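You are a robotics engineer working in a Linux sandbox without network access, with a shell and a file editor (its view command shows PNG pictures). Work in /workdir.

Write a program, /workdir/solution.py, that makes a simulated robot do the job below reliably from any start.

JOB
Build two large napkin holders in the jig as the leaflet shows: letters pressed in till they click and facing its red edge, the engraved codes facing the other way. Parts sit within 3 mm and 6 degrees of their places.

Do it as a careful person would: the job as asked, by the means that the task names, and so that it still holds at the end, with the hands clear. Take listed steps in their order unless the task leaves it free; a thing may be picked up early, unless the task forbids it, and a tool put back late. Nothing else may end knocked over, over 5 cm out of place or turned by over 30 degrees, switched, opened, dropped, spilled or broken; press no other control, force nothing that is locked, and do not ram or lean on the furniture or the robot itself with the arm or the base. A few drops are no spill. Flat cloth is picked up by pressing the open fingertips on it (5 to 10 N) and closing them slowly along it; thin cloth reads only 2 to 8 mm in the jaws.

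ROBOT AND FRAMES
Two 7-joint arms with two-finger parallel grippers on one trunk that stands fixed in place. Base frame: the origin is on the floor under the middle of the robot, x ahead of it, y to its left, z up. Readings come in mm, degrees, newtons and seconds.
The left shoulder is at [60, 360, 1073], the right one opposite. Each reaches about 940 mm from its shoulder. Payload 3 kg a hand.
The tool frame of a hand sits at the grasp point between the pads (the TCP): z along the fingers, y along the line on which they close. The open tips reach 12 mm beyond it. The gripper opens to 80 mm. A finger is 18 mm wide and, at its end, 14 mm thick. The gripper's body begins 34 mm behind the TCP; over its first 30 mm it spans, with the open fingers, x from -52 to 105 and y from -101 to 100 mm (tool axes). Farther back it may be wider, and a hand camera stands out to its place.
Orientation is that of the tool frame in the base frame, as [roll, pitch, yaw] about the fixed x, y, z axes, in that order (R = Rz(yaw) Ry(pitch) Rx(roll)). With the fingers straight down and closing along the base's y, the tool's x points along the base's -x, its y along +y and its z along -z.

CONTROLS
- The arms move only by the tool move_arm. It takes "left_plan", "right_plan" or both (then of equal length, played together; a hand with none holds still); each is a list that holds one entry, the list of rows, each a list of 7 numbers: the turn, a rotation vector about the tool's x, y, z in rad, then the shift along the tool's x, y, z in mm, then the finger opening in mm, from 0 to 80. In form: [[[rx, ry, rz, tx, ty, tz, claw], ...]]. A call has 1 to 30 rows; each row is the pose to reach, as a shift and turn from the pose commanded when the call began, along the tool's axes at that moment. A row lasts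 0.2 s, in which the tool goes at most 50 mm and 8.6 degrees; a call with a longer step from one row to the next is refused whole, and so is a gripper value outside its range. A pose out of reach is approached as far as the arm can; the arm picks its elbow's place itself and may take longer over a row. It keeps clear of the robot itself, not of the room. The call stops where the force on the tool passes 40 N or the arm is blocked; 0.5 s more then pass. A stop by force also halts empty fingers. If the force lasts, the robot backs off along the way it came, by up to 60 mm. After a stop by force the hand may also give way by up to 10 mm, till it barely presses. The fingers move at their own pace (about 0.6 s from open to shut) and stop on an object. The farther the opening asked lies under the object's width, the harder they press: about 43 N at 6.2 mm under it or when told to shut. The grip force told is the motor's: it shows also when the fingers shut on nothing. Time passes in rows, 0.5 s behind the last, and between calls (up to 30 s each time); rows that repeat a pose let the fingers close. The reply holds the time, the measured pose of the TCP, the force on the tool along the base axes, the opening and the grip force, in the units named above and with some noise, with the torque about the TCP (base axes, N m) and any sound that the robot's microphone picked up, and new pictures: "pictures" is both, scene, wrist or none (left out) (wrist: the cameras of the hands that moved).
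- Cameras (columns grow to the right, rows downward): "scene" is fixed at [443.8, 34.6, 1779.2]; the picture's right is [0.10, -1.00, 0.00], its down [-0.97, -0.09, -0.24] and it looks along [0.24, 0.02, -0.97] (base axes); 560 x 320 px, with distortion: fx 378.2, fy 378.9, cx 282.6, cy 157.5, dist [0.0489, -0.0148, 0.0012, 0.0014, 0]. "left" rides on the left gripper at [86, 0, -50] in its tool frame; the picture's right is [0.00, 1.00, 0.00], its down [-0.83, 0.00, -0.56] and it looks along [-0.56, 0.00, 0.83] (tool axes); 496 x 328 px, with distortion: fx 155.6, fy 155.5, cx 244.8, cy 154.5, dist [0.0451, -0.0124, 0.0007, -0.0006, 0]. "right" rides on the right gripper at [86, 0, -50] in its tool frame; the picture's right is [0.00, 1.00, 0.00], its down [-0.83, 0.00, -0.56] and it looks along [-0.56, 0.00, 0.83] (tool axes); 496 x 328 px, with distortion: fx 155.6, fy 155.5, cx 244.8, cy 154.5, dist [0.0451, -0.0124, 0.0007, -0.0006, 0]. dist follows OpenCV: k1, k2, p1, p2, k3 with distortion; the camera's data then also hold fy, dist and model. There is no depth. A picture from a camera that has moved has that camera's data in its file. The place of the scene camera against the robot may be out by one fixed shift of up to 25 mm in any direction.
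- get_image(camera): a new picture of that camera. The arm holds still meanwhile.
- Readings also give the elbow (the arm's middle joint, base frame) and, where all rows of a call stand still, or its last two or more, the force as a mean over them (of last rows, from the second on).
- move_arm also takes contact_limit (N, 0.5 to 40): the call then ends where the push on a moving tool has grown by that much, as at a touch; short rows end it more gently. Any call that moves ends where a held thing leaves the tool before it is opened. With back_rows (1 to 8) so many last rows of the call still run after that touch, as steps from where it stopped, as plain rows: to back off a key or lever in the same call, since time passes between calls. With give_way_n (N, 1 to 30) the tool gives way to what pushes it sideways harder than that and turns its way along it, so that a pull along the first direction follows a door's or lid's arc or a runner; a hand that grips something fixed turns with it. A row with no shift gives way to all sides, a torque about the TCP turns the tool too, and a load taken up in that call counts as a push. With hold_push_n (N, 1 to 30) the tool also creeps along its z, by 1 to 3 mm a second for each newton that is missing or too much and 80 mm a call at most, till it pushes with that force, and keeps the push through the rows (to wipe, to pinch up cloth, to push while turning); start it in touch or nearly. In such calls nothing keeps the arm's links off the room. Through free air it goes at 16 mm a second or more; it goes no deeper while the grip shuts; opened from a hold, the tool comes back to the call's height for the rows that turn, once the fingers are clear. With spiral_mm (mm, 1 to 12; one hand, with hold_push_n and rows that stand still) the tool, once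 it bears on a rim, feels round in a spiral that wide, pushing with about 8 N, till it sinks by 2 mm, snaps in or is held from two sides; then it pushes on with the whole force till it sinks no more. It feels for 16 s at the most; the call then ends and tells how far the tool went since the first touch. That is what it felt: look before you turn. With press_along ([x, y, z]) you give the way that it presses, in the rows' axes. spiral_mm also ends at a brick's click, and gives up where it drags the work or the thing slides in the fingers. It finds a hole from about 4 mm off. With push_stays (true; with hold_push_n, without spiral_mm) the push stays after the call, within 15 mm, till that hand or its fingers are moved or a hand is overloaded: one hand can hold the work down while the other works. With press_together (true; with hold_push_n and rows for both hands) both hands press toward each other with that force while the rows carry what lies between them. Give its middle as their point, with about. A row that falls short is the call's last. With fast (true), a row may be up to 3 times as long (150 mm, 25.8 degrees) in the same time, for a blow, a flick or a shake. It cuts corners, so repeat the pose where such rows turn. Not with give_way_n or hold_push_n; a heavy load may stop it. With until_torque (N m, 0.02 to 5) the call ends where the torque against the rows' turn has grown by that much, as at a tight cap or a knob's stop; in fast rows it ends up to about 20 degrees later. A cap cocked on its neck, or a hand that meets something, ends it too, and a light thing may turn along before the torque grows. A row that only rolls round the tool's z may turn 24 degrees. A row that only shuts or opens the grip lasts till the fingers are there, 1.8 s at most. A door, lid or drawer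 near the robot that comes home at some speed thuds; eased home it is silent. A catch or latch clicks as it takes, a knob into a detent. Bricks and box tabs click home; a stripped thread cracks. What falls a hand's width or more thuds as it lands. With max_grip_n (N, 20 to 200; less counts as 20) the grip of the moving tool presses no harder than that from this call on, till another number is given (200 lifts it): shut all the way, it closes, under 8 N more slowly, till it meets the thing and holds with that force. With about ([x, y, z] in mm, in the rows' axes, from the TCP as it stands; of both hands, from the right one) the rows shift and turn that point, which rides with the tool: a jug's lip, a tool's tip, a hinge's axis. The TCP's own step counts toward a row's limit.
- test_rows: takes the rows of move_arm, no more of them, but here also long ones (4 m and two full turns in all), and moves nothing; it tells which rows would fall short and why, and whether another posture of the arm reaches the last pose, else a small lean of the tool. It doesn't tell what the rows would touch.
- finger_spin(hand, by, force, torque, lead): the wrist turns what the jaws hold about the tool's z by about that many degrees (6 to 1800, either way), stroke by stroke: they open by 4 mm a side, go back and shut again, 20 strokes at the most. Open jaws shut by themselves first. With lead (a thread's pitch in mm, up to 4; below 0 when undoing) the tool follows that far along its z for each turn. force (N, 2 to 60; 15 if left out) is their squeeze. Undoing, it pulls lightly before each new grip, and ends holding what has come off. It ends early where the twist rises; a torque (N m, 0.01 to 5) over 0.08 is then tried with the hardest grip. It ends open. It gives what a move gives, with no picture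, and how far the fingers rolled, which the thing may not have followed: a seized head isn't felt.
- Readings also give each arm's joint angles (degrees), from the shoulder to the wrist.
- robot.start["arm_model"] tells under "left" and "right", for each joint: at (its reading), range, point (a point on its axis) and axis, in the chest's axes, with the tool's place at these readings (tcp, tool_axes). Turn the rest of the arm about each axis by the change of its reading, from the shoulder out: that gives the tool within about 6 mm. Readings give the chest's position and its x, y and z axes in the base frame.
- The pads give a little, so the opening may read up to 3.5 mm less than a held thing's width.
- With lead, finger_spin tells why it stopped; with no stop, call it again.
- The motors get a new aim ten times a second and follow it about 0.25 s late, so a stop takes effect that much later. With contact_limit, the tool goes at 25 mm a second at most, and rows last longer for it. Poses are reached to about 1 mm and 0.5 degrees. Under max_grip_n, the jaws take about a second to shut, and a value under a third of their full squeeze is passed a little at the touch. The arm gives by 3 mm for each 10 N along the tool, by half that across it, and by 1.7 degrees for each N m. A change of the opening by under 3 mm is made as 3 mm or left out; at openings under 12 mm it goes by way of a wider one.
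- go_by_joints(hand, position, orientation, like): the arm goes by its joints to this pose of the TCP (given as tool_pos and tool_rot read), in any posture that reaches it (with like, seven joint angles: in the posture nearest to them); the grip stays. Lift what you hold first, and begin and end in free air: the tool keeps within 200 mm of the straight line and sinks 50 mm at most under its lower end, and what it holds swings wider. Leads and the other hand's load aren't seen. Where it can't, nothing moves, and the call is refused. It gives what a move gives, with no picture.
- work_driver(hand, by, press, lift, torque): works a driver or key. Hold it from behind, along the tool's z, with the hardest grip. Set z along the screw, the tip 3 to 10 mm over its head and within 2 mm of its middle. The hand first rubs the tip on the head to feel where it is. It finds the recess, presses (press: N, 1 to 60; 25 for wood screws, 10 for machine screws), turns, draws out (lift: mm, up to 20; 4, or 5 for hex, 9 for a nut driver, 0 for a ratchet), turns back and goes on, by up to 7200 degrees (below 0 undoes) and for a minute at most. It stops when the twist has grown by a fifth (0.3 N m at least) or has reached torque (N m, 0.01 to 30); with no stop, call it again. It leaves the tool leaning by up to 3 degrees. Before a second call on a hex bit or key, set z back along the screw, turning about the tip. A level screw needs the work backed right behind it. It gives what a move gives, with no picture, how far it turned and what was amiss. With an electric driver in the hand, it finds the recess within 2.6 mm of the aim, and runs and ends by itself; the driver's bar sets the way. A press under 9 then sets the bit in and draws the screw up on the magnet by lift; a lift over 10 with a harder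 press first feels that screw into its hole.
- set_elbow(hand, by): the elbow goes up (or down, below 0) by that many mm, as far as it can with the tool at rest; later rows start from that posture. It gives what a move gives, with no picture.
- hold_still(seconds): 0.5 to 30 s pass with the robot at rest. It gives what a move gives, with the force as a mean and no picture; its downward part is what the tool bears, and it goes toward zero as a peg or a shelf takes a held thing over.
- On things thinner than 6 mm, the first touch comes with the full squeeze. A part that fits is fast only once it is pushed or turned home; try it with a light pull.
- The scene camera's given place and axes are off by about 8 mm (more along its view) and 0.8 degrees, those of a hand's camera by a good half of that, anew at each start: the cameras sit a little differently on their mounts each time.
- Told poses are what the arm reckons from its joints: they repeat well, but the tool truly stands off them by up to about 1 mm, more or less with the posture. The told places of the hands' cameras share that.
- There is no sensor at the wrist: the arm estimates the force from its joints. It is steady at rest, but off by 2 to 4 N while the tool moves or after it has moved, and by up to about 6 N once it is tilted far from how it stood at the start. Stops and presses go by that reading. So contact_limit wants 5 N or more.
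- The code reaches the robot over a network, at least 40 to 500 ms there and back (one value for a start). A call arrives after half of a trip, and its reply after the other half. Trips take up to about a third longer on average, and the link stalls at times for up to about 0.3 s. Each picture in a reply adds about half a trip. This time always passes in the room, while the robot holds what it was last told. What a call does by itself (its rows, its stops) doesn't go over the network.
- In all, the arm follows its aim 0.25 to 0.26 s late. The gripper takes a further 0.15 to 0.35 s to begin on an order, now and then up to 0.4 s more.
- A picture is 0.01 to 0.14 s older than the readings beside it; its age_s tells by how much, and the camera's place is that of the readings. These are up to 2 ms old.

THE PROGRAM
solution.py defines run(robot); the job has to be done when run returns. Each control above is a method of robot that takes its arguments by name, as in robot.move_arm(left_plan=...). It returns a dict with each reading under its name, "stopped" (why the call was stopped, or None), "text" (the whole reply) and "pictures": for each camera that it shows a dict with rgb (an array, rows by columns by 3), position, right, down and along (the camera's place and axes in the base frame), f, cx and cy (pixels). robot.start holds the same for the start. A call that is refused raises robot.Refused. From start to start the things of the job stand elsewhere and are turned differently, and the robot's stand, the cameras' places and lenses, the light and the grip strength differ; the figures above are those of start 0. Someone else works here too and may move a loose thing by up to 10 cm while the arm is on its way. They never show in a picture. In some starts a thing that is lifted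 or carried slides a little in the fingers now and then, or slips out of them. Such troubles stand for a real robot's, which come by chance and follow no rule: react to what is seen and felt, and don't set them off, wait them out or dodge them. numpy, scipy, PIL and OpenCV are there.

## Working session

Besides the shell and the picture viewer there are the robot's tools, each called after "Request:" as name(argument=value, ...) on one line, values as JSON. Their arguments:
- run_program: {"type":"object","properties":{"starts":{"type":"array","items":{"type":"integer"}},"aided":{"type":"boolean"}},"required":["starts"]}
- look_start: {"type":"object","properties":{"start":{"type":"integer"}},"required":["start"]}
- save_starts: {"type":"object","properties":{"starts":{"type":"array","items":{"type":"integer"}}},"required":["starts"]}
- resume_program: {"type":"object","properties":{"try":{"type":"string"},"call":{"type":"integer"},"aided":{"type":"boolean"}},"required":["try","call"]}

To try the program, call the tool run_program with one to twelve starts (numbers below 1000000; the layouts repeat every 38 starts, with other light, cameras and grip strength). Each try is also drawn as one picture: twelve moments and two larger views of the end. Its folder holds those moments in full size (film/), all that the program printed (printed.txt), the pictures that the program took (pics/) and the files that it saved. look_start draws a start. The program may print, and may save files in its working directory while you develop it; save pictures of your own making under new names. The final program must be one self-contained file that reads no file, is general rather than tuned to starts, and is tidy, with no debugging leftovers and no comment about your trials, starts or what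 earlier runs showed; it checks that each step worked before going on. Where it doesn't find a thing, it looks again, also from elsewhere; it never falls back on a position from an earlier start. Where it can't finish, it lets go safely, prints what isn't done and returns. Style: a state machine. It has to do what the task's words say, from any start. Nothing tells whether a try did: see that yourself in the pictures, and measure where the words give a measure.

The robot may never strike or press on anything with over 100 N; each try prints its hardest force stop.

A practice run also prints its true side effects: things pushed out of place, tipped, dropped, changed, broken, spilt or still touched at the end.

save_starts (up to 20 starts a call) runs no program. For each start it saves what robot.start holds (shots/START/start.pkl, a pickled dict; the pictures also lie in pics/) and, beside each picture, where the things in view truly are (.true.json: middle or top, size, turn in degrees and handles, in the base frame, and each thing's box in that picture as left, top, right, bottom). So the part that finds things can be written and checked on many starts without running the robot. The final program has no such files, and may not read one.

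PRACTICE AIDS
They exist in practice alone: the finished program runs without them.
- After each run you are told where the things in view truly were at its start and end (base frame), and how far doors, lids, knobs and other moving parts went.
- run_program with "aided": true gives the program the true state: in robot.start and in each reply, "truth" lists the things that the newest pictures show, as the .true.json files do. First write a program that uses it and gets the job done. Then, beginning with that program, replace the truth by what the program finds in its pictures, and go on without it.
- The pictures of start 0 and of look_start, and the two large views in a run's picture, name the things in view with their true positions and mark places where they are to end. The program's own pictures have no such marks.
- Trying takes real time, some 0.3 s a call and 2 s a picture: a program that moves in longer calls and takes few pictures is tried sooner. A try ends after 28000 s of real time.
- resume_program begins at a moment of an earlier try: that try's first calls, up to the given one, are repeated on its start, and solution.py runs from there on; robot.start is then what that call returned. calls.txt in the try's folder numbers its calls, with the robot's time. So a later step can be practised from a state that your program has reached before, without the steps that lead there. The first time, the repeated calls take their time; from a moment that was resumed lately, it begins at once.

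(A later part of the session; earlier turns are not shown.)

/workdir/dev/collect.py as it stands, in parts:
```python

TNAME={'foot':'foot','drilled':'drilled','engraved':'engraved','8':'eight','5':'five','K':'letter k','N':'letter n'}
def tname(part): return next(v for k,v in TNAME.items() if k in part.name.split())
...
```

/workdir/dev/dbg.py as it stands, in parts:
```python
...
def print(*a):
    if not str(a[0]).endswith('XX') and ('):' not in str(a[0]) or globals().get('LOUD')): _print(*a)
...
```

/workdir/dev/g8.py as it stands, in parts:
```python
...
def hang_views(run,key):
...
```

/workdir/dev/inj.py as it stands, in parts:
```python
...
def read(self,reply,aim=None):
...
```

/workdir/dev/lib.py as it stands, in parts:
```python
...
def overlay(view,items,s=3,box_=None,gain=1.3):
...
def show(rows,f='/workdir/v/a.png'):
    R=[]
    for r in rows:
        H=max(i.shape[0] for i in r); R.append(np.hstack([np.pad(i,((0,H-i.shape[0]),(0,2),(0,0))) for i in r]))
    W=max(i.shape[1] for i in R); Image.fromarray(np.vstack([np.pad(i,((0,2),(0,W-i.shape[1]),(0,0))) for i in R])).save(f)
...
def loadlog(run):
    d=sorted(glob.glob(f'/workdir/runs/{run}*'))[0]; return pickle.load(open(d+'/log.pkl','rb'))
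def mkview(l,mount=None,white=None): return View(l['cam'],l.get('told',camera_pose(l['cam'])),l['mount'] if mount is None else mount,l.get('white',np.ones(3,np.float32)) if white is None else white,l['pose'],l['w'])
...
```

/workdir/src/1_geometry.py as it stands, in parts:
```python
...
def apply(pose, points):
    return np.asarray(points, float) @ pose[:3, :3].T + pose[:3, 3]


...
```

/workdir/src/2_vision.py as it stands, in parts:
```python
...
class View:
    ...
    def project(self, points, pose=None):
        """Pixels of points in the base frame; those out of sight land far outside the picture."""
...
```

```bash
cd /workdir; python3 dev/sum1.py 078 | cut -c1-330 | awk 'length($0)>0' | grep -v "^  *[a-z_A-Z0-9]*:$" | head -90
```

```text
## s/078_start1 
  right_foot: INJ <48 INST slip right hand>
  left_first_8: INJ <75 INST slip left hand>
  S:left_first_8: l X.98 M82l84(-222,-224,-6) L0.1 / X.92 M86r59(-222,-213,2) L-0.3 / off !reach:the arm would meet the ot off <87 SEAR the right arm did not get to its pose (out of re> !reach:the arm would meet the ot off !reach:the arm would meet the ot off <87 RECO the right arm did not get to its pose (out of re> !reach:the 
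  FINISH: !reach:the arm would meet the ot off !reach:the arm would meet the ot off <87 FINI the right arm did not get to its pose (out of re>
  end 978 s Not done: the left first 8 is not fitted; the left 5 is not fitted; the left last 8 is not fitted; the left K is not fitted; the left N is not fitted;
## /078_start10 
  left_5: |74(0.0,0.2) 7N 9.3 |76(0.0,-1.0) 5N 7.8 2N 6.5 P16c
  left_last_8: !lost <80 INST slip left hand>
  S:left_last_8: l X.00 M87l24(-53,-198,12) L1.8 / X.90 M91l4(-53,-198,12) L1.5 / X.98
  end 2195 s Both napkin holders are built.
## /078_start11 
  left_first_8: INJ <66 TAKE slip left hand>
  right_K: !lost <117 INST slip right hand>
  S:right_K: l X.92 M124r17(141,-130,12) <124 REST the right hand did not get hold of it> / X.93 M127r14(141,-130,13) !lost <127 REST slip right hand> / l X.94 M134r13(141,-130,12) <134 REST the right hand did not get hold of it> / X.99 M137r22(141,-130,12) <137 REST the right hand did not get hold of it> / X.95 M140r19(222,-229
  right_N: !lost <153 TAKE the right hand did not get hold of it>
  right_N: <155 FIND it is not where it was expected>
  end 3002 s Not done: the right K is not fitted; the left drilled plate is not seen in its slots
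## /078_start12 
  right_foot: !lost <47 TAKE slip right hand>
  S:right_foot: l X.89 M54r15E !reach:the arm is stretched; sho off !reach:the arm is stretched; sho off <55 REST the right arm did not get to its pose (out of re> L0.6 / l X.83 NUDGE / X.95 M66r12E !40 N d
  right_first_8: !lost <115 INST slip right hand>
  S:right_first_8: l X.92 M122l90(222,-224,-6) L-0.1 / X.93 M126l70(222,-213,1) L0.6 / X.62 X.54 l X.55 X.53 l X.27 X.13 l X.14 X.08 l l X.36 X.46 l l l X.10 X.12 <192 SEAR it was not found> / X.62 X.56 M198l23(229,-224,2) L0.2 / X.89 M202r3(105,-198,12) L-0.3 / X.95
  right_5: INJ <214 INST slip right hand>
  S:right_5: l X.92 <221 REST there is no room to grip it> / X.94 <224 REST there is no room to grip it> / X.92 NUDGE !40 N / l X.92 NUDGE / X.95 M240r85(222,-224,-6) L0.3 / X.86 M244l55(222,-214,1) L0.1 / X.66 X.49 l X.36 X.39 l X.20 X.15 l X.19 X.15 l l X.32 X.38 l l X.21 X.20 l <310 SEAR it was not found> / X.65 X.51 l X.43 X
  end 5316 s Not done: the right 5 is not fitted
## /078_start13 
  left_5: INJ <72 INST slip left hand>
  S:left_5: l X.93 NUDGE / l X.94 NUDGE / X.90 M92r14(-157,-198,12) L0.7 / X.93
  end 2204 s Both napkin holders are built.
## /078_start19 
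  right_foot: d d d d d d
  right_first_8: INJ <93 INST slip right hand>
  S:right_first_8: l X.84 M100r44(222,-237,8) L0.5 / X.87 M104r5(105,-198,12) L1.4 / X.80 X.81
  right_first_8: !lost <113 INST slip right hand>
  S:right_first_8: l X.80 X.79 M123l56(222,-213,3) L0.5 / !reach:the arm would meet the ot off !reach:the arm would meet the ot off <124 SEAR the left arm did not get to its pose (out of rea> !reach:the arm would meet the ot off !reach:the arm would meet the ot off <124 RECO the left arm did not get to its pose (out of rea> !rea
  FINISH: !reach:the arm would meet the ot off !reach:the arm would meet the ot off <124 FINI the left arm did not get to its pose (out of rea>
  end 1890 s Not done: the right first 8 is not fitted; the right 5 is not fitted; the right last 8 is not fitted; the right K is not fitted; the right N is not fi
## s/078_start3 
  left_K: INJ <82 INST slip left hand>
  S:left_K: l X.93 M89l73(223,-197,22) !lost <89 REST slip left hand> / l X.90 M96l87(-222,-224,-8) L3.0 / X.90 M100r65(-105,-223,9) !lost <100 REST slip right hand> / l X.86 M107l56(-222,-244,9) L0.3 / X.77 X.68 M114r21(-231,-224,9) L0.9 / X.89 M118l7(-141,-130,12) L0.6 / X.95
  end 2628 s Both napkin holders are built.
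## s/078_start4 
  end 2134 s Both napkin holders are built.
## s/078_start5 
  left_drilled_plate: !lost <52 INST slip right hand>
  left_last_8: !lost <87 TAKE slip left hand>
  left_last_8: |98(0.0,0.2) 2N 6.9 P33- P33- P33- <99 INST it did not click>
  S:left_last_8: l X.94 u u u u u M106r23(-104,-242,3) L0.1 / X.92 M110l15(-53,-198,12) L2.4 / X.98
  left_last_8: |118(0.0,0.2) 3N 7.0 P33- P33- P32- <119 INST it did not click>
  S:left_last_8: l X.88 M126l94(-222,-224,-4) L0.4 / X.86 M130r63(-222,-213,2) L-0.1 / !52 N <131 SEAR the right arm did not get to its pose (stopped i> off off <131 RECO the right arm did not get to its pose (out of re> !45 N <131 RECO the right arm did not get to its pose (stopped i> off off <131 RECO the right arm did not get
  left_K: off |135(0.0,0.2) P17c
  right_last_8: INJ <153 INST slip right hand>
  S:right_last_8: l X.81 M160l37(222,-228,3) L0.6 / X.00 M164r5(53,-198,12) L3.7 / X.92
  right_last_8: !lost <170 TAKE the right hand did not get hold of it>
  right_last_8: |174(0.0,0.2) 6N 8.6 |176(0.0,-1.0) 6N 8.7 |178(0.0,1.4) 8N 9.0 |180(0.0,-2.2) 8N 9.8 |182(0.0,2.6) 8N 9.8 |184(0.0,-3.4) 8N 9.7 |186(1.2,0.2) 8N 9.5 |188(-1.2,0.2) 7N 9.4 <189 INST its pins did not find their holes> L1.5
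  right_N: |206(0.0,0.2) 3N 9.9 8N 9.9 |209(0.0,-1.0) 3N 9.4 7N 8.9 5N 7.2 P18c
  left_engraved_plate: INJ !thud <215 INST slip left hand>
  end 3392 s Not done: the left last 8 is not fitted
## s/078_start6 
  right_last_8: <107 INST it has slid in the fingers> L3.0
  end 2061 s Both napkin holders are built.
## s/078_start7 
  left_5: |74(0.0,0.2) 4N 7.1 P32- P32- P34- <75 INST it did not click>
  S:left_5: l X.78 X.68 NUDGE / X.94 M88l79(-222,-224,-5) L0.2 / X.75 X.74 M95r61(-222,-207,9) !40 N <95 REST the right arm did not get to its pose (stopped i> / !40 N <95 SEAR the right arm did not get to its pose (stopped i> / off off off X.79 X.78 M101r59(-222,-207,9) !40 N <101 REST the right arm did not get to its pose (sto
  left_last_8: !reach:the arm would meet the ot off !reach:the arm would meet the ot off <104 FIND the right arm did not get to its pose (out of re> off !50 N <104 RECO the right arm did not get to its pose (stopped i> off !45 N <104 RECO the right arm did not get to its pose (stopped i> off !45 N <104 RECO the right arm did not
  FINISH: !move_arm the right wrist leant on some
  end 1392 s Not done: the left 5 is not fitted; the left last 8 is not fitted; the left K is not fitted; the left N is not fitted; the right first 8 is not fitted
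## s/078_start8 
  left_5: INJ <72 INST slip left hand>
  S:left_5: l X.90 M79l26(-157,-198,12) L0.7 / X.91
  left_K: !lost <96 INST slip left hand>
  S:left_K: l X.91 M103l15(-141,-130,12) L0.6 / X.95
  right_first_8: <121 INST it has slid in the fingers> L4.4
  right_last_8: !lost <142 INST slip right hand>
  S:right_last_8: l X.26 X.23 l l X.98 NUDGE / X.99 <161 REST there is no room to grip it> / X.95 <164 REST there is no room to grip it> / X.99 <167 REST there is no room to grip it> / X.98 <170 REST there is no room to grip it> / X.98 <173 REST there is no room to grip it> / X.95 <176 REST there is no room to grip it>
  end 3341 s Not done: the right last 8 is not fitted; the right drilled plate is not seen in its slots
```

```bash
cd /workdir; cat dev/g8.py; awk '/== FIND:left_5/,/== SEARCH/' runs/078_start7/notes.txt | head -30 | cut -c1-170; awk '/== FIND:left_last_8\+ /,/== SEARCH/' runs/078_start5/notes.txt | head -24| cut -c1-170;  awk '/== FIND:left_last_8\+\+ /,/== SEARCH/' runs/078_start5/notes.txt | head -24| cut -c1-170
```

```text
exec(open('/workdir/dev/lib.py').read())
import re
def hang_views(run,key):
    d=sorted(glob.glob(f'/workdir/runs/{run}'))[0]; L=pickle.load(open(d+'/log.pkl','rb')); C=pickle.load(open(d+'/check.pkl','rb')); part=None; out=[]
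    for l in open(d+'/notes.txt'):
        m=re.match(r'\[(\d+),(-?\d+)\] (.*)',l)
        if not m: continue
        t=m[3]; i=int(m[2])
        if t.startswith('== '):
            part=thaw(C[t.split()[1]][2],None).part if t.startswith('== INSTALL') and re.search(key,t.split()[1]) else None
            if part: out.append(dict(part=part,hang=[],res='',run=run))
        elif part and t.startswith('hang'): a=t.split(); out[-1]['hang'].append((L[i],float(a[3]),float(a[7])))
        elif part and t.startswith('in hand'): out[-1]['before']=L[i]
        elif part and t.startswith('push'): out[-1]['res']+='c' if 'click' in t else '-'
    return [o for o in out if o['hang']]
if __name__=='__main__':
  rows=[[],[],[],[]]
  for n,(run,key) in enumerate((('070_start3','left_5'),('070_start8','left_5'),('070_start26','right_5'),('074_start8','left_5'),('077_start10','left_5'),('074_start1','left_5'),('070_start10','right_5'),
     ('074_start9','left_5'),('074_start4','right_5'),('074_start5','right_5'),('074_start11','left_5'),('074_start12','right_5'),('074_start3','left_5'),('074_start13','left_5'))):
    H=hang_views(run,key)[0]; p=H['part']
    for k,(l,f,dep) in enumerate((H['hang'][0],H['hang'][-1])):
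        v=mkview(l); c=v.project(apply(l['pose']@p.arm.held,(-5,12,-5))).astype(int); s=5; sl=np.s_[(c[1]-14)*s:(c[1]+20)*s,(c[0]-18)*s:(c[0]+22)*s]
        im=np.ascontiguousarray(overlay(v,[],s,gain=2.2)[sl]); cv2.putText(im,'%.0fN %.1f %s'%(f,dep,H['res']),(3,14),0,.5,(0,255,255)); rows[2*(n>6)+k].append(im)
  show(rows)
[430,70] == FIND:left_5 811
[435,72] find left 5 [ 0.73  0.53 -0.14  0.11 -0.04 -0.21] 0.81 0
[435,72] == TAKE:left_5 818
[437,72] touch -0.07 [-1.8  0.6  4.3]
[445,72] grip [-0.1  -0.   -0.22  0.09 -0.35  0.13]
[446,72] seize left 5 17.70 18.80
[447,72] == INSTALL:left_5 848
[449,72] joints left [ 34.  31. -12. 120. -49.  40. -85.] 2.8
[450,72] joints left [ 34.  32.  -7. 122. -81.  50. -33.] 2.2
[451,72] joints left [  33.   33.   -3.  128. -113.   62.  -17.] 1.7
[452,72] joints left [  29.   31.   -6.  137. -156.   62.   -2.] 2.0
[454,73] plate [-0.32 -0.11 -0.05  0.72  0.76  1.15] 7 0.73
[460,74] in hand [ 0.  0.  0. -0.] 0.87 17.70
[460,74] plate [-0.32 -0.   -0.13  0.91  0.51  1.06] 6 0.70
[463,74] before 0 0.20 []
[466,75] plate [0.12 0.02 0.01 0.93 0.49 0.43] 3 0.67
[466,75] hang 6.00 force 4.10 kin 6.39 depth 7.08
[482,75] push 2 2 4 3 4 6 8 11 14 18 19 22 26 29 32 w -17.00  
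[497,75] push 3 4 4 6 9 11 14 18 19 21 24 29 32 w -16.00  
[513,75] push 2 1 2 4 6 9 11 14 16 20 23 26 31 34 w -17.50  
[514,75] FAILED INSTALL left 5 it did not click
[514,75] == RECOVER:left_5 954
[519,75] end []
[521,75] joints left [  28.   33.    2.  129. -114.   64.  -18.] 2.0
[522,75] joints left [ 28.  32.  -0. 122. -83.  54. -33.] 1.7
[523,75] joints left [ 29.  30.  -7. 120. -52.  41. -84.] 2.2
[524,75] joints left [  17.   28.   -1.  123.    1.   29. -164.] 2.8
[524,75] == SEARCH:left_5 971
[587,94] == FIND:left_last_8+ 994
[590,94] joints left [  28.   -1.  -12.  129.   -0.   52. -119.] 2.8
[594,94] joints right [ 11.  -5.  -2. 140.  64.  38.  73.] 5.3
[601,96] find left last 8 [ 0.24  0.06  0.14 -0.27 -0.16  0.01] 0.87 0
[601,96] == TAKE:left_last_8+ 1023
[603,96] touch 0.08 [-0.5  0.9  7.9]
[608,96] grip [ 0.   -0.   -0.14  0.19  0.07  0.1 ]
[609,96] seize left last 8 17.80 19.25
[610,96] == INSTALL:left_last_8 1039
[612,96] joints left [ 51.  28. -27. 130. -44.  34. -85.] 3.0
[613,96] joints left [ 44.  28. -14. 130. -80.  49. -29.] 2.3
[614,96] joints left [  39.   30.   -5.  136. -111.   64.  -13.] 1.6
[615,96] joints left [  33.   27.   -7.  145. -153.   66.   -1.] 2.0
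[617,97] plate [-0.15 -0.12  0.09 -0.33  1.27 -0.18] 4 0.53
[623,98] in hand [-0.   0.2  0.  -0. ] 0.84 17.80
[623,98] plate [ 2.14  0.16 -0.06 -0.36  1.03  1.74] 5 0.52
[629,98] before 0 0.20 []
[632,99] plate [ 2.51 -0.05  0.08  0.24  1.2   1.4 ] 2 0.57
[632,99] hang 6.00 force 1.60 kin 6.58 depth 6.91
[647,99] push 0 1 3 5 7 9 12 14 17 20 23 25 29 33 w -15.50  
[663,99] push 2 4 8 10 13 15 18 21 22 23 25 29 31 33 w -17.50  
[677,99] push 2 4 8 10 14 16 20 23 27 29 30 33 w -14.50  
[678,99] FAILED INSTALL left last 8 it did not click
[678,99] == RECOVER:left_last_8+ 1150
[808,114] == FIND:left_last_8++ 1374
[811,114] joints left [  29.   -1.  -13.  129.   -0.   52. -119.] 3.1
[815,114] joints right [ 10.  -5.  -0. 140.  64.  39.  73.] 5.3
[822,116] find left last 8 [ 0.32 -0.05 -0.27  0.16 -0.51  0.66] 0.88 0
[822,116] == TAKE:left_last_8++ 1404
[824,116] touch 0.24 [-2.2  1.8 10.8]
[829,116] grip [ 0.1  -0.09 -0.03 -0.17 -0.08 -0.11]
[830,116] seize left last 8 17.80 19.25
[831,116] == INSTALL:left_last_8+ 1424
[833,116] joints left [ 52.  28. -27. 130. -43.  34. -85.] 3.1
[834,116] joints left [ 44.  28. -14. 130. -79.  49. -29.] 2.2
[835,116] joints left [  39.   30.   -6.  136. -110.   64.  -13.] 1.6
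[836,116] joints left [  33.   27.   -7.  145. -153.   66.   -1.] 1.9
[838,117] plate [-0.11 -0.56  0.09 -0.91  1.46  0.28] 4 0.56
[844,118] in hand [-0.   0.2  0.   0. ] 0.86 17.80
[844,118] plate [ 1.38 -0.39  0.   -0.85  0.79  1.67] 5 0.59
[846,118] before 0 0.20 []
[849,119] plate [ 2.52 -0.11  0.21 -0.7   1.09  1.5 ] 2 0.55
[849,119] hang 6.00 force 2.70 kin 6.59 depth 7.04
[863,119] push 0 2 4 6 9 12 16 18 21 24 26 29 33 w -14.00  
[877,119] push 2 5 7 11 13 16 19 22 25 27 29 33 w -14.50  
[890,119] push 3 6 8 11 16 17 21 22 25 29 32 w -13.00  
[891,119] FAILED INSTALL left last 8 it did not click
[891,119] == RECOVER:left_last_8++ 1513
```

```bash
cd /workdir; cat > dev/h1.py <<'EOF'
exec(open('/workdir/dev/g8.py').read().split("if __name__")[0])
rows=[]
for run,key,n in (('078_start7','left_5',0),('078_start5','left_last_8',0),('078_start5','left_last_8',1),('078_start4','left_last_8',0),('078_start4','left_5',0)):
    H=hang_views(run,key)[n]; p=H['part']; row=[]
    for l in (H['before'],H['hang'][-1][0]):
        v=mkview(l); c=v.project(apply(l['pose']@p.arm.held,(-5,5,-5))).astype(int); s=5; sl=np.s_[(c[1]-22)*s:(c[1]+22)*s,(c[0]-45)*s:(c[0]+35)*s]
        im=np.ascontiguousarray(overlay(v,[],s,gain=2.2)[sl]); cv2.putText(im,run[4:]+' '+H['res'],(3,14),0,.5,(0,255,255)); row.append(im)
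        print(run,[(t['name'][-5:],t['centre'],t['yaw'],t['tilt']) for t in l['truth'] if t['centre'][2]>765 and ('digit' in t['name'] or 'drilled' in t['name'] and t['centre'][1]>p.kit.jig[1,3])])
    rows.append(row)
show(rows)
EOF
python3 dev/h1.py
```

```text
078_start7 [('plate', [732.0, 199.0, 805.0], -90.0, 90), ('eight', [729.0, 222.0, 785.0], -90.0, 90), (' five', [704.0, 200.0, 785.0], -87.0, 88)]
078_start7 [('plate', [733.0, 199.0, 805.0], -90.0, 90), ('eight', [730.0, 222.0, 785.0], -90.0, 90), (' five', [727.0, 200.0, 785.0], -87.0, 85)]
078_start5 [('plate', [681.0, 200.0, 806.0], -90.0, 92), ('eight', [679.0, 224.0, 785.0], -90.0, 92), (' five', [679.0, 201.0, 785.0], -90.0, 92), ('eight', [655.0, 178.0, 785.0], -87.0, 89)]
078_start5 [('plate', [681.0, 200.0, 806.0], -90.0, 92), ('eight', [679.0, 223.0, 785.0], -90.0, 92), (' five', [679.0, 201.0, 785.0], -90.0, 92), ('eight', [677.0, 178.0, 785.0], -87.0, 88)]
078_start5 [('plate', [681.0, 201.0, 806.0], -90.0, 92), ('eight', [679.0, 224.0, 785.0], -90.0, 92), (' five', [678.0, 201.0, 785.0], -90.0, 92), ('eight', [655.0, 179.0, 785.0], -88.0, 89)]
078_start5 [('plate', [681.0, 201.0, 806.0], -90.0, 92), ('eight', [679.0, 224.0, 785.0], -90.0, 92), (' five', [679.0, 202.0, 785.0], -90.0, 92), ('eight', [677.0, 179.0, 785.0], -88.0, 88)]
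078_start4 [('plate', [832.0, 100.0, 806.0], -90.0, 91), ('eight', [829.0, 124.0, 785.0], -90.0, 91), (' five', [829.0, 101.0, 785.0], -90.0, 91), ('eight', [805.0, 79.0, 785.0], -87.0, 89)]
078_start4 [('plate', [833.0, 100.0, 806.0], -90.0, 91), ('eight', [830.0, 123.0, 785.0], -90.0, 91), (' five', [830.0, 101.0, 785.0], -90.0, 91), ('eight', [828.0, 78.0, 785.0], -87.0, 90)]
078_start4 [('plate', [832.0, 101.0, 806.0], -90.0, 90), ('eight', [829.0, 124.0, 785.0], -90.0, 90), (' five', [805.0, 102.0, 785.0], -88.0, 89)]
078_start4 [('plate', [833.0, 101.0, 806.0], -90.0, 90), ('eight', [830.0, 124.0, 785.0], -90.0, 90), (' five', [828.0, 101.0, 785.0], -87.0, 88)]
```

View /workdir/v/a.png

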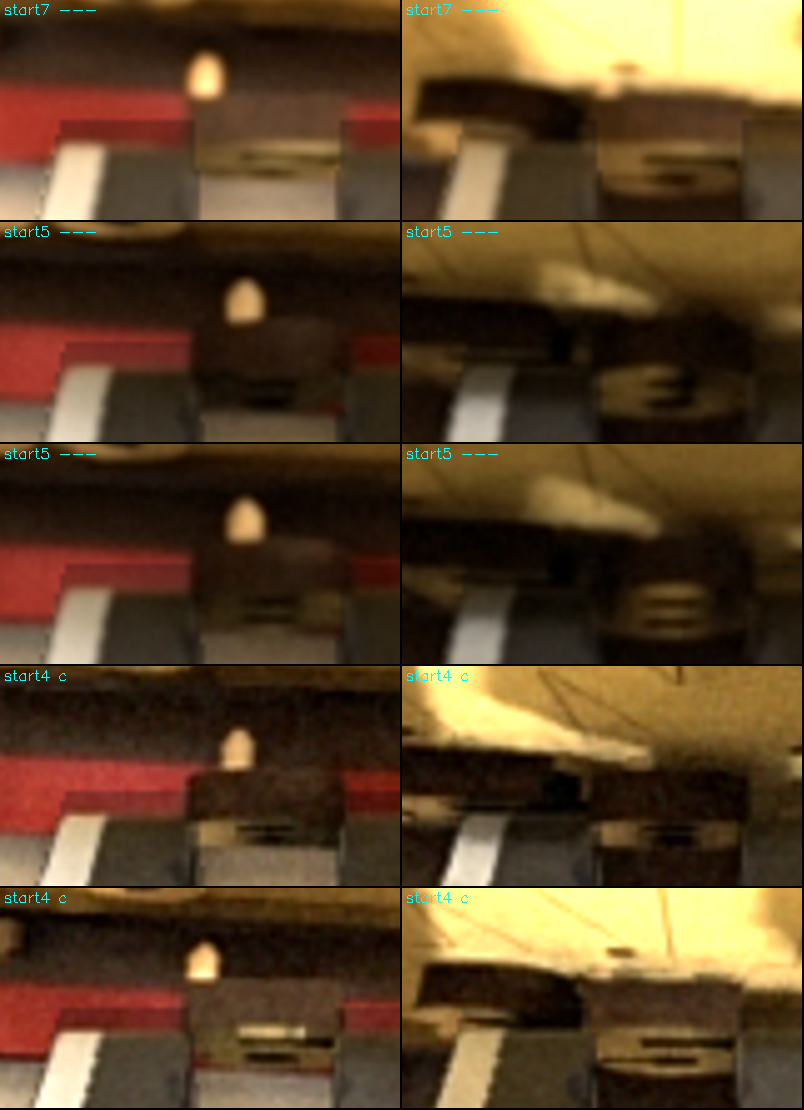

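```bash
cd /workdir; awk '/== FIND:left_first_8 /,/== FIND:left_last_8 /' runs/078_start5/notes.txt | grep -E "==|plate|hang|push" | cut -c1-110; cat > dev/h2.py <<'EOF'
exec(open('/workdir/dev/g8.py').read().split("if __name__")[0])
import collections
for key in ('_5','last_8','_N'):
  S=collections.defaultdict(list)
  for d in sorted(glob.glob('/workdir/runs/07[0478]_*')):
    run=d.split('/')[-1]
    try: HH=hang_views(run,key)
    except Exception as e: continue
    for H in HH:
        if not H['res']: continue
        l,f,dep=H['hang'][-1]; p=H['part']; hp=(l['pose']@p.arm.held)[:3,3]
        ch=min([t for t in l['truth'] if 'digit' in t['name'] or 'letter' in t['name']],key=lambda t:np.linalg.norm(hp-t['centre']))
        pl=min([t for t in l['truth'] if 'drilled' in t['name']],key=lambda t:np.linalg.norm(hp-t['centre']))
        S[pl['tilt']-ch['tilt']].append(H['res'][-1]+'%d'%(pl['tilt']-90))
  print(key,{k:dict(collections.Counter(v)) for k,v in sorted(S.items())})
EOF
python3 dev/h2.py
```

```text
[415,73] == FIND:left_first_8 696
[429,75] == TAKE:left_first_8 723
[439,75] == INSTALL:left_first_8 748
[446,76] plate [ 0.25 -0.25  0.17  0.89  0.39  0.11] 10 0.46
[451,77] plate [-0.34 -0.26 -0.07  0.52  0.94  0.47] 9 0.55
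[453,78] plate [ 0.45 -0.28 -0.04  0.5   0.99  1.06] 9 0.58
[456,79] plate [ 0.96 -0.18 -0.09  0.66  1.04  1.74] 9 0.55
[467,79] push 2 4 5 8 11 13 13 16 w -4.00 click 
[479,79] == FIND:left_5 811
[484,81] == TAKE:left_5 817
[498,81] == INSTALL:left_5 855
[505,82] plate [ 0.37 -0.12  0.12  0.18  0.52  0.32] 8 0.37
[511,83] plate [ 0.76  0.13 -0.1  -0.39  0.77  1.95] 7 0.56
[516,84] plate [ 0.62 -0.59 -0.08 -0.55  0.95  1.03] 4 0.60
[516,84] hang 6.00 force 3.50 kin 7.20 depth 8.21
[518,85] plate [ 1.2   0.01 -0.12 -0.08  0.98  1.07] 3 0.52
[518,85] hang 3.79 force 5.70 kin 5.81 depth 6.77
[525,85] push 3 7 8 11 13 15 w -3.50 click 
[536,85] == FIND:left_last_8 917
_5 {1: {'c0': 9, 'c1': 2, 'c2': 1}, 2: {'c1': 12, 'c0': 8, 'c2': 1}, 3: {'c2': 2, 'c1': 8, 'c0': 5}, 4: {'c1': 3, '-0': 2, 'c2': 2, 'c0': 1}, 5: {'c1': 1, '--1': 2, '-0': 1}, 11: {'-0': 1}, 12: {'-0': 1}}
last_8 {0: {'c1': 2, 'c2': 1, 'c0': 5}, 1: {'c1': 12, 'c0': 9, 'c2': 1}, 2: {'c2': 8, 'c1': 6, 'c-1': 1, 'c0': 5}, 3: {'c0': 3}, 4: {'-1': 1, 'c2': 1, '-2': 2}, 5: {'c1': 1}, 8: {'-2': 1}}
_N {-2: {'c-1': 2}, -1: {'c-2': 2, 'c-1': 2}, 0: {'c-1': 7, 'c0': 6, 'c-2': 2, 'c1': 1}, 1: {'c1': 4, 'c0': 13, 'c-1': 5}, 2: {'c1': 6, 'c-1': 1, 'c0': 1}, 3: {'c2': 1}, 4: {'c-1': 1}}
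```

```bash
cd /workdir; sed -n '/== SEARCH:left_5++ /,$p' runs/078_start7/notes.txt | grep -v joints | head -16 | cut -c1-260; echo; sed -n '/== SEARCH:right_foot /,/== SEARCH:right_foot+ /p' runs/078_start12/notes.txt | grep -v joints | head -16 | cut -c1-260;  echo; grep -h stands runs/078_start8/notes.txt runs/078_start11/notes.txt | cut -c1-100
```

```text
[633,89] == SEARCH:left_5++ 1161
[650,92] examine left 5 [ -66.39  -26.03  -20.27  179.94   -0.71 -135.48] 0.75 3
[663,95] examine left 5 [ -66.23  -25.78  -20.47  179.6    -0.11 -135.35] 0.74 6
[663,95] == RESTOCK:left_5++ 1209
[668,95] move right 28.99 27.55 61.03 [ -1. -56.   1.] [  0. -60. 180.] [-222. -207.    9.  -56.  -40.  -23.] False
[670,95]   ! move_arm stopped in row 17 (right hand): the force on the tool passed its limit at 40 N (the readings are from after the stop); the commanded pose is now the measured one
[670,95] MOVE FAILED target [ 526.67  329.78  874.52 -180.    -56.     -0.57] at [ 516.2  255.   887.1 -174.2  -49.4   -7.9] q [ 44.5  46.6  19.9  86.4 -83.5  52.8 -61. ]
[670,95] FAILED RESTOCK left 5 the right arm did not get to its pose (stopped in row 17 (right hand): the force on the tool passed its limit at 40 N (the readings are from after the stop); the commanded pose is now the measured one)
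[670,95] == RECOVER:left_5+ 1226
[671,95] == SEARCH:left_5+++ 1227
[672,95]   ! move_arm stopped in row 3 (right hand): the force on the tool passed its limit at 40 N (the readings are from after the stop) (hand on the other arm); the commanded pose is now the measured one
[672,95] MOVE FAILED target [ 497.15  255.09  960.   -174.2   -49.4    -7.9 ] at [ 496.6  253.7  927.4 -176.2  -50.1   -5.9] q [ 44.9  41.1  21.2  90.1 -80.9  55.4 -63.5]
[672,95] FAILED SEARCH left 5 the right arm did not get to its pose (stopped in row 3 (right hand): the force on the tool passed its limit at 40 N (the readings are from after the stop) (hand on the other arm); the commanded pose is now the measured one)
[672,95] == RECOVER:left_5++ 1228
[673,95] == SEARCH:left_5++++ 1230
[674,95] off [-0.96  1.15 -1.07 -4.1   2.22  6.03]

[244,47] == SEARCH:right_foot 418
[264,51] lead [ 317. -238.   -2.] 1.51
[277,54] examine right foot [  5.32 -38.51  -5.72  18.01   0.18  -0.19] 0.89 3
[277,54] == RESTOCK:right_foot 455
[282,54] move right 58.00 6.92 15.46 [16. -8. 89.] [16. -8. 89.] [95. -2. 15.  8.  0.  0.] True
[289,54] seize right foot 57.50 58.00
[291,55] in hand [ 7.37 -0.12 -0.21 -0.04 -0.5   1.41] 0.83
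[294,55]   ! move_arm right hand out of reach, approached as far as the arm can: row 3 (row 3: the arm is stretched; short by 23.0 mm and 0.0 degrees)
[294,55] off [  0.04  -0.04  -0.14  -4.84   1.61 -21.68]
[295,55]   ! move_arm right hand out of reach, approached as far as the arm can: row 1 (row 1: the arm is stretched; short by 12.0 mm and 0.0 degrees)
[295,55] off [  0.14  -0.04  -0.14  -1.93   2.6  -12.22]
[295,55] MOVE FAILED target [ 804.31    9.71  792.84 -179.48   15.96  -89.74] at [ 801.6    8.2  805.1 -179.3   16.   -89.6] q [ 21.5  82.8   7.8  24.9   7.5  66.  -70.9]
[295,55] FAILED RESTOCK right foot the right arm did not get to its pose (out of reach)
[295,55] == RECOVER:right_foot+ 492
[300,56] in hand [-2.68  0.06 -0.06 -0.06  0.06 -1.39] 0.75
[303,56] laid 0.56 [-1.8  0.7  1.8]

[309,57] stands left drilled plate 0.91 -0.60 -0.21 0.77
[360,64] stands right drilled plate -1.17 -4.01 0.15 0.78
[1515,192] stands left engraved plate 0.93 0.55 -0.11 0.83
[1561,197] stands right engraved plate -2.36 -1.60 -0.87 0.76
[1567,198] stands left drilled plate 2.54 0.91 0.15 0.69
[1567,198] stands left engraved plate 1.61 -0.59 -0.20 0.82
[1573,199] stands right drilled plate -1.27 -7.13 0.75 0.68
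[1573,199] stands right engraved plate -1.02 -0.44 -0.25 0.77
[311,57] stands left drilled plate 1.36 0.04 0.41 0.78
[362,64] stands right drilled plate -1.21 0.52 -0.10 0.78
[1389,173] stands left engraved plate 0.44 -1.06 -0.62 0.69
[1436,178] stands right engraved plate -0.29 0.50 0.07 0.75
[1442,179] stands left drilled plate 2.33 -0.44 6.88 0.70
[1442,179] stands left engraved plate 1.22 -3.11 -0.79 0.73
[1456,180] stands left drilled plate 1.74 5.44 -0.69 0.60
[1472,181] stands left drilled plate 1.16 -0.54 0.24 0.70
[1478,182] stands right drilled plate -0.64 -0.18 0.37 0.72
[1478,182] stands right engraved plate -1.65 -0.01 -0.17 0.68
```

View /workdir/runs/078_start7/film.png

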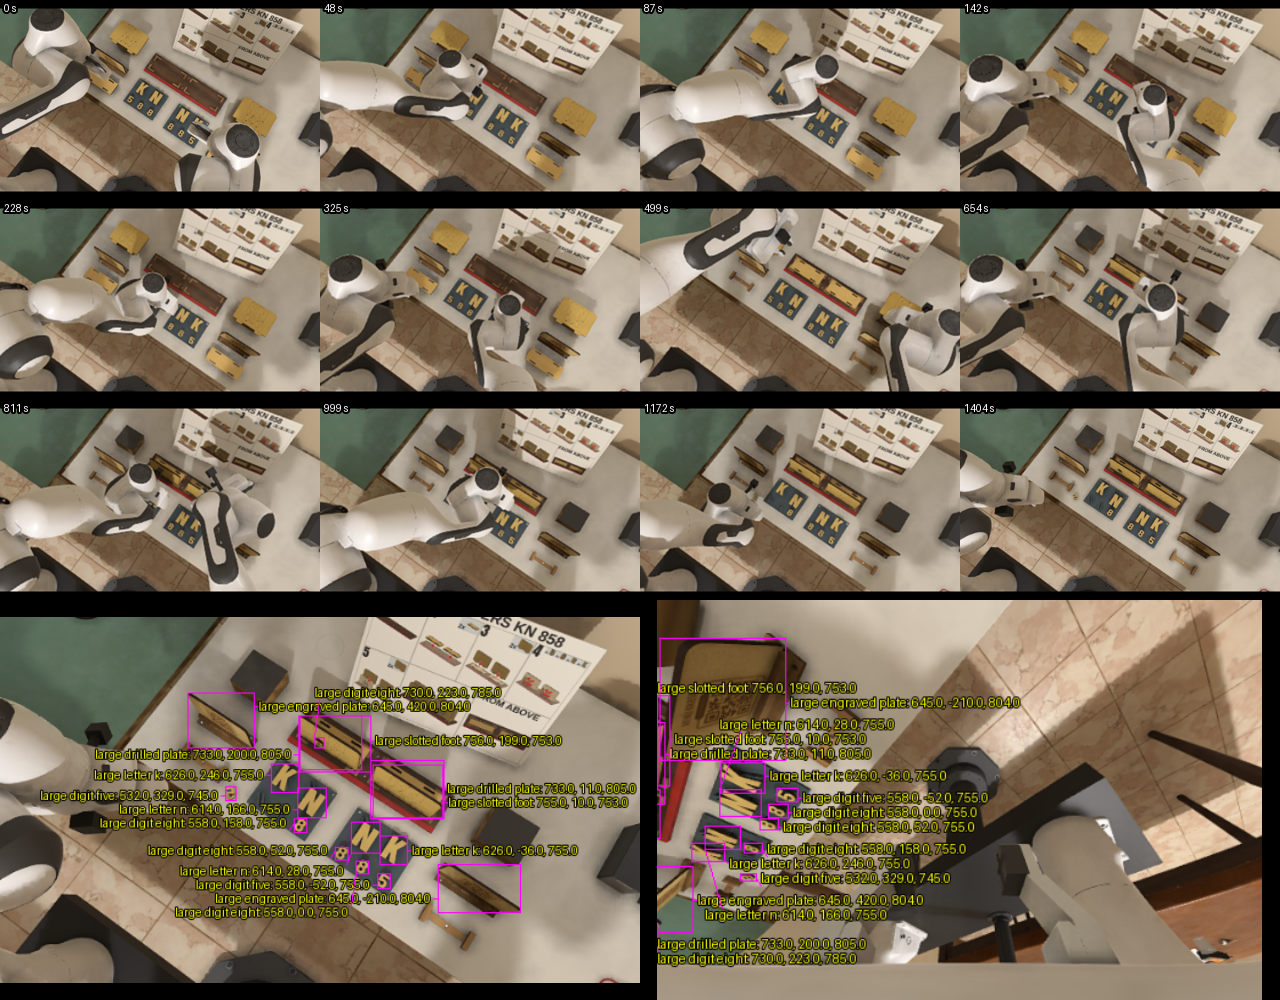

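```bash
cd /workdir; sed -n '/== SEARCH:right_K /,/== FIND:right_N++/p' runs/078_start11/notes.txt | grep -E "examine|move |seize|in hand|laid|FAILED|!|touch|grip|find" | cut -c1-150 | head -44; sed -n '/== SEARCH:left_K /,/== FIND:left_K+/p' runs/078_start3/notes.txt | grep -E "examine|move |seize|in hand|laid|touch|grip|find" | cut -c1-150 | head -24
```

```text
[944,124] examine right K [ -23.32  -42.89   -1.36  -13.86    7.06 -109.29] 0.92 3
[949,124] move right 59.62 16.53 16.64 [  4.  -7. 153.] [-5. -5. 45.] [ 141. -130.   12.    0.    0.    0.] False
[955,124] seize right K 38.20 59.62
[956,124] FAILED RESTOCK right K the right hand did not get hold of it
[973,127] examine right K [ -29.17  -47.39   -4.98    5.12   -8.13 -140.18] 0.93 3
[978,127] move right 46.35 13.28 14.26 [ -1.   8. 170.] [ 0.  0. 30.] [ 141. -130.   13.    0.    0.    0.] False
[984,127] seize right K 42.10 46.35
[985,127]   ! move_arm stopped in row 6 (right hand): the held thing left the tool; the commanded pose is now the measured one
[985,127] MOVE FAILED target [ 629.63 -209.1   778.43  180.     -8.   -169.99] at [ 629.5 -209.3  778.8 -180.    -7.9 -170.1] q [ 20.7  37.1  -6.  110
[985,127] FAILED RESTOCK right K it slipped out of the right hand
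[1018,134] examine right K [ -26.71  -47.04   -2.77   10.59   -7.72 -148.  ] 0.94 3
[1023,134] move right 46.35 13.07 13.13 [ -0.   8. 177.] [ 2.  4. 30.] [ 141. -130.   12.    0.    0.    0.] False
[1031,134] seize right K 0.00 46.35
[1032,134] FAILED RESTOCK right K the right hand did not get hold of it
[1049,137] examine right K [ -21.14  -43.66   -4.38    4.88   -9.89 -166.19] 0.99 3
[1054,137] move right 34.33 21.39 22.09 [  0.  24. 181.] [ -4. -16.  15.] [ 141. -130.   12.    0.    0.    0.] False
[1062,137] seize right K 0.00 34.33
[1063,137] FAILED RESTOCK right K the right hand did not get hold of it
[1080,140] examine right K [ -17.22  -40.38   -4.37    5.63   -8.31 -178.06] 0.95 3
[1085,140] move right 52.50 -1.00 19.06 [24.  1. 87.] [-0. -8.  0.] [ 222. -229.    7.    0.   24.  -90.] False
[1091,140] seize right K 51.50 52.50
[1096,141] in hand [ 5.8   0.89 -1.4  -0.11  0.11  0.38] 0.75
[1098,141] laid 5.64 [-2.8  0.4 12. ]
[1132,148] examine right K [ 75.98 -93.94 -10.92   5.12  -8.35 -95.31] 0.97 3
[1137,148] move right 46.35 4.71 9.58 [  0.   0. 125.] [ 4.  7. 30.] [ 141. -130.   14.    0.    0.    0.] False
[1143,148] seize right K 26.10 46.35
[1144,148] FAILED RESTOCK right K the right hand did not get hold of it
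[1161,151] examine right K [  75.49  -95.72  -11.55    4.73   -8.76 -130.22] 0.99 3
[1166,151] move right 46.35 9.02 9.16 [ -5.  15. 160.] [-4. -7. 30.] [ 141. -130.   12.    0.    0.    0.] False
[1171,151]   ! move_arm stopped in row 2 (right hand): the force on the tool passed its limit at 40 N (the readings are from after the stop); the comm
[1171,151] MOVE FAILED target [ 577.53 -315.2   760.23  180.    -16.   -160.09] at [ 578.7 -315.6  766.7 -178.1  -15.9 -161.6] q [ 32.6  36.5 -25.6 11
[1171,151] FAILED RESTOCK right K the right arm did not get to its pose (stopped in row 2 (right hand): the force on the tool passed its limit at 40 N
[1186,153] find right N [ 2.65 16.97 -2.13 -0.14  0.22 20.84] 0.66 0
[1188,153] touch 1.81 [-3.  -1.8  8. ]
[1195,153] grip [ 0.1   0.   -0.05  0.04 -0.07 -0.09]
[1196,153]   ! move_arm stopped in row 3 (right hand): the held thing left the tool; the commanded pose is now the measured one
[1196,153] seize right N 0.00 38.55
[1197,153] FAILED TAKE right N the right hand did not get hold of it
[1216,155] find right N [ -6.83 -30.02   0.47   0.12   0.17 -63.9 ] 0.07 0
[1216,155] FAILED FIND right N it is not where it was expected
[1237,158] examine right N [ 7.57 28.27 -2.3   1.38  6.42 48.01] 0.99 3
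[1242,158] move right 52.40 2.78 4.04 [-11. -12.  42.] [-22.  -0.  90.] [  77. -141.   12.    0.    0.    0.] False
[1248,158] seize right N 51.50 52.40
[1253,159] in hand [ 1.13  2.49 -0.12  0.25 -0.24  0.71] 0.72
[596,89] examine left K [ 26.88 -19.18  -6.64 163.97   1.41 -54.19] 0.93 3
[601,89] move left 32.24 19.80 72.77 [-30. -12. 111.] [  0. -60.  -0.] [ 223. -197.   22.   72.   14.  175.] False
[608,89] seize left K 24.40 32.24
[643,96] examine left K [ 36.68 -26.68  -9.02 179.2   16.11 -62.01] 0.90 3
[648,96] move left 27.30 14.59 86.86 [  3.  -5. 118.] [  0.  -0. 135.] [-222. -224.   -8.  179.    0.  -45.] False
[654,96] seize left K 25.90 27.30
[659,97] in hand [-0.01 -8.1  -1.44  0.17 -1.74  0.82] 0.86
[661,97] laid 3.02 [-0.8 -1.9  7.1]
[679,100] examine left K [-82.12 -94.05 -20.53 179.96   0.51 -44.97] 0.90 3
[684,100] move right 52.50 8.06 65.43 [ 23. -23. 135.] [  0. -52.   0.] [-105. -223.    9.  180.  -83.   90.] False
[692,100] seize left K 51.50 52.50
[728,107] examine left K [  12.99  -96.83  -16.14 -178.79  -13.36   84.69] 0.86 3
[733,107] move left 52.50 9.83 55.72 [  4.  40. 175.] [-0. 28.  0.] [-222. -244.    9. -180.  -81.  -90.] False
[741,107] seize left K 51.50 52.50
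[747,108] in hand [-0.8  -0.83  0.1  -0.08  0.58 -0.07] 0.24
[749,108] laid 0.30 [2.  0.4 0.9]
[767,111] examine left K [ -81.2  -110.78   -2.42  -23.13  -89.77  114.5 ] 0.77 2
[780,114] examine left K [ -81.03 -110.57   -2.91  -87.57  -89.79  178.9 ] 0.68 5
[785,114] move right 52.50 1.62 20.67 [  1. -32.  -1.] [20.  0. 90.] [-231. -224.    9.   -0.  -38.    0.] False
[792,114] seize left K 51.70 52.50
[797,115] in hand [ 0.7  -0.86  1.7  -0.64  0.25 -0.27] 0.55
[801,115] laid 0.86 [-1.2  0.5 -0.9]
[819,118] examine left K [-87.27 -93.88 -10.36   4.94  -7.98  -2.09] 0.89 3
[824,118] move left 61.38 6.85 6.96 [-14.  -8. 118.] [ -6.  -3. 120.] [-141. -130.   12.    0.    0.    0.] False
```

```bash
cd /workdir; cat > dev/h3.py <<'EOF'
exec(open('/workdir/dev/lib.py').read())
def crops(run,idx,names,s=4,r=28):
    L=loadlog(run); row=[]
    for i in idx:
        l=L[i]; v=mkview(l); T=[t for t in l['truth'] if names(t)]
        if not T: continue
        c=v.project(np.array(T[0]['centre'],float)).astype(int); im=overlay(v,[],s,gain=1.6); im=np.pad(im,((r*s,)*2,(r*s,)*2,(0,0)))
        im=np.ascontiguousarray(im[c[1]*s:(c[1]+2*r)*s,c[0]*s:(c[0]+2*r)*s]); cv2.putText(im,str(i),(3,14),0,.5,(0,255,255)); row.append(im)
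    print(run,T[0]['centre'],T[0]['yaw'],T[0]['tilt'])
    return row
if __name__=='__main__':
  f=lambda t:'digit' in t['name'] and t['centre'][2]<756 and t['centre'][0]<600
  show([crops('078_start12',range(127,133),f),crops('078_start12',range(245,251),f),crops('078_start3',range(109,115),lambda t:'letter k' in t['name'] and t['centre'][0]<620)])
EOF
python3 dev/h3.py
```

```text
078_start12 [586.0, -117.0, 750.0] -90.0 90
078_start12 [587.0, -117.0, 750.0] -90.0 90
078_start3 [570.0, 277.0, 757.0] 91.0 90
```

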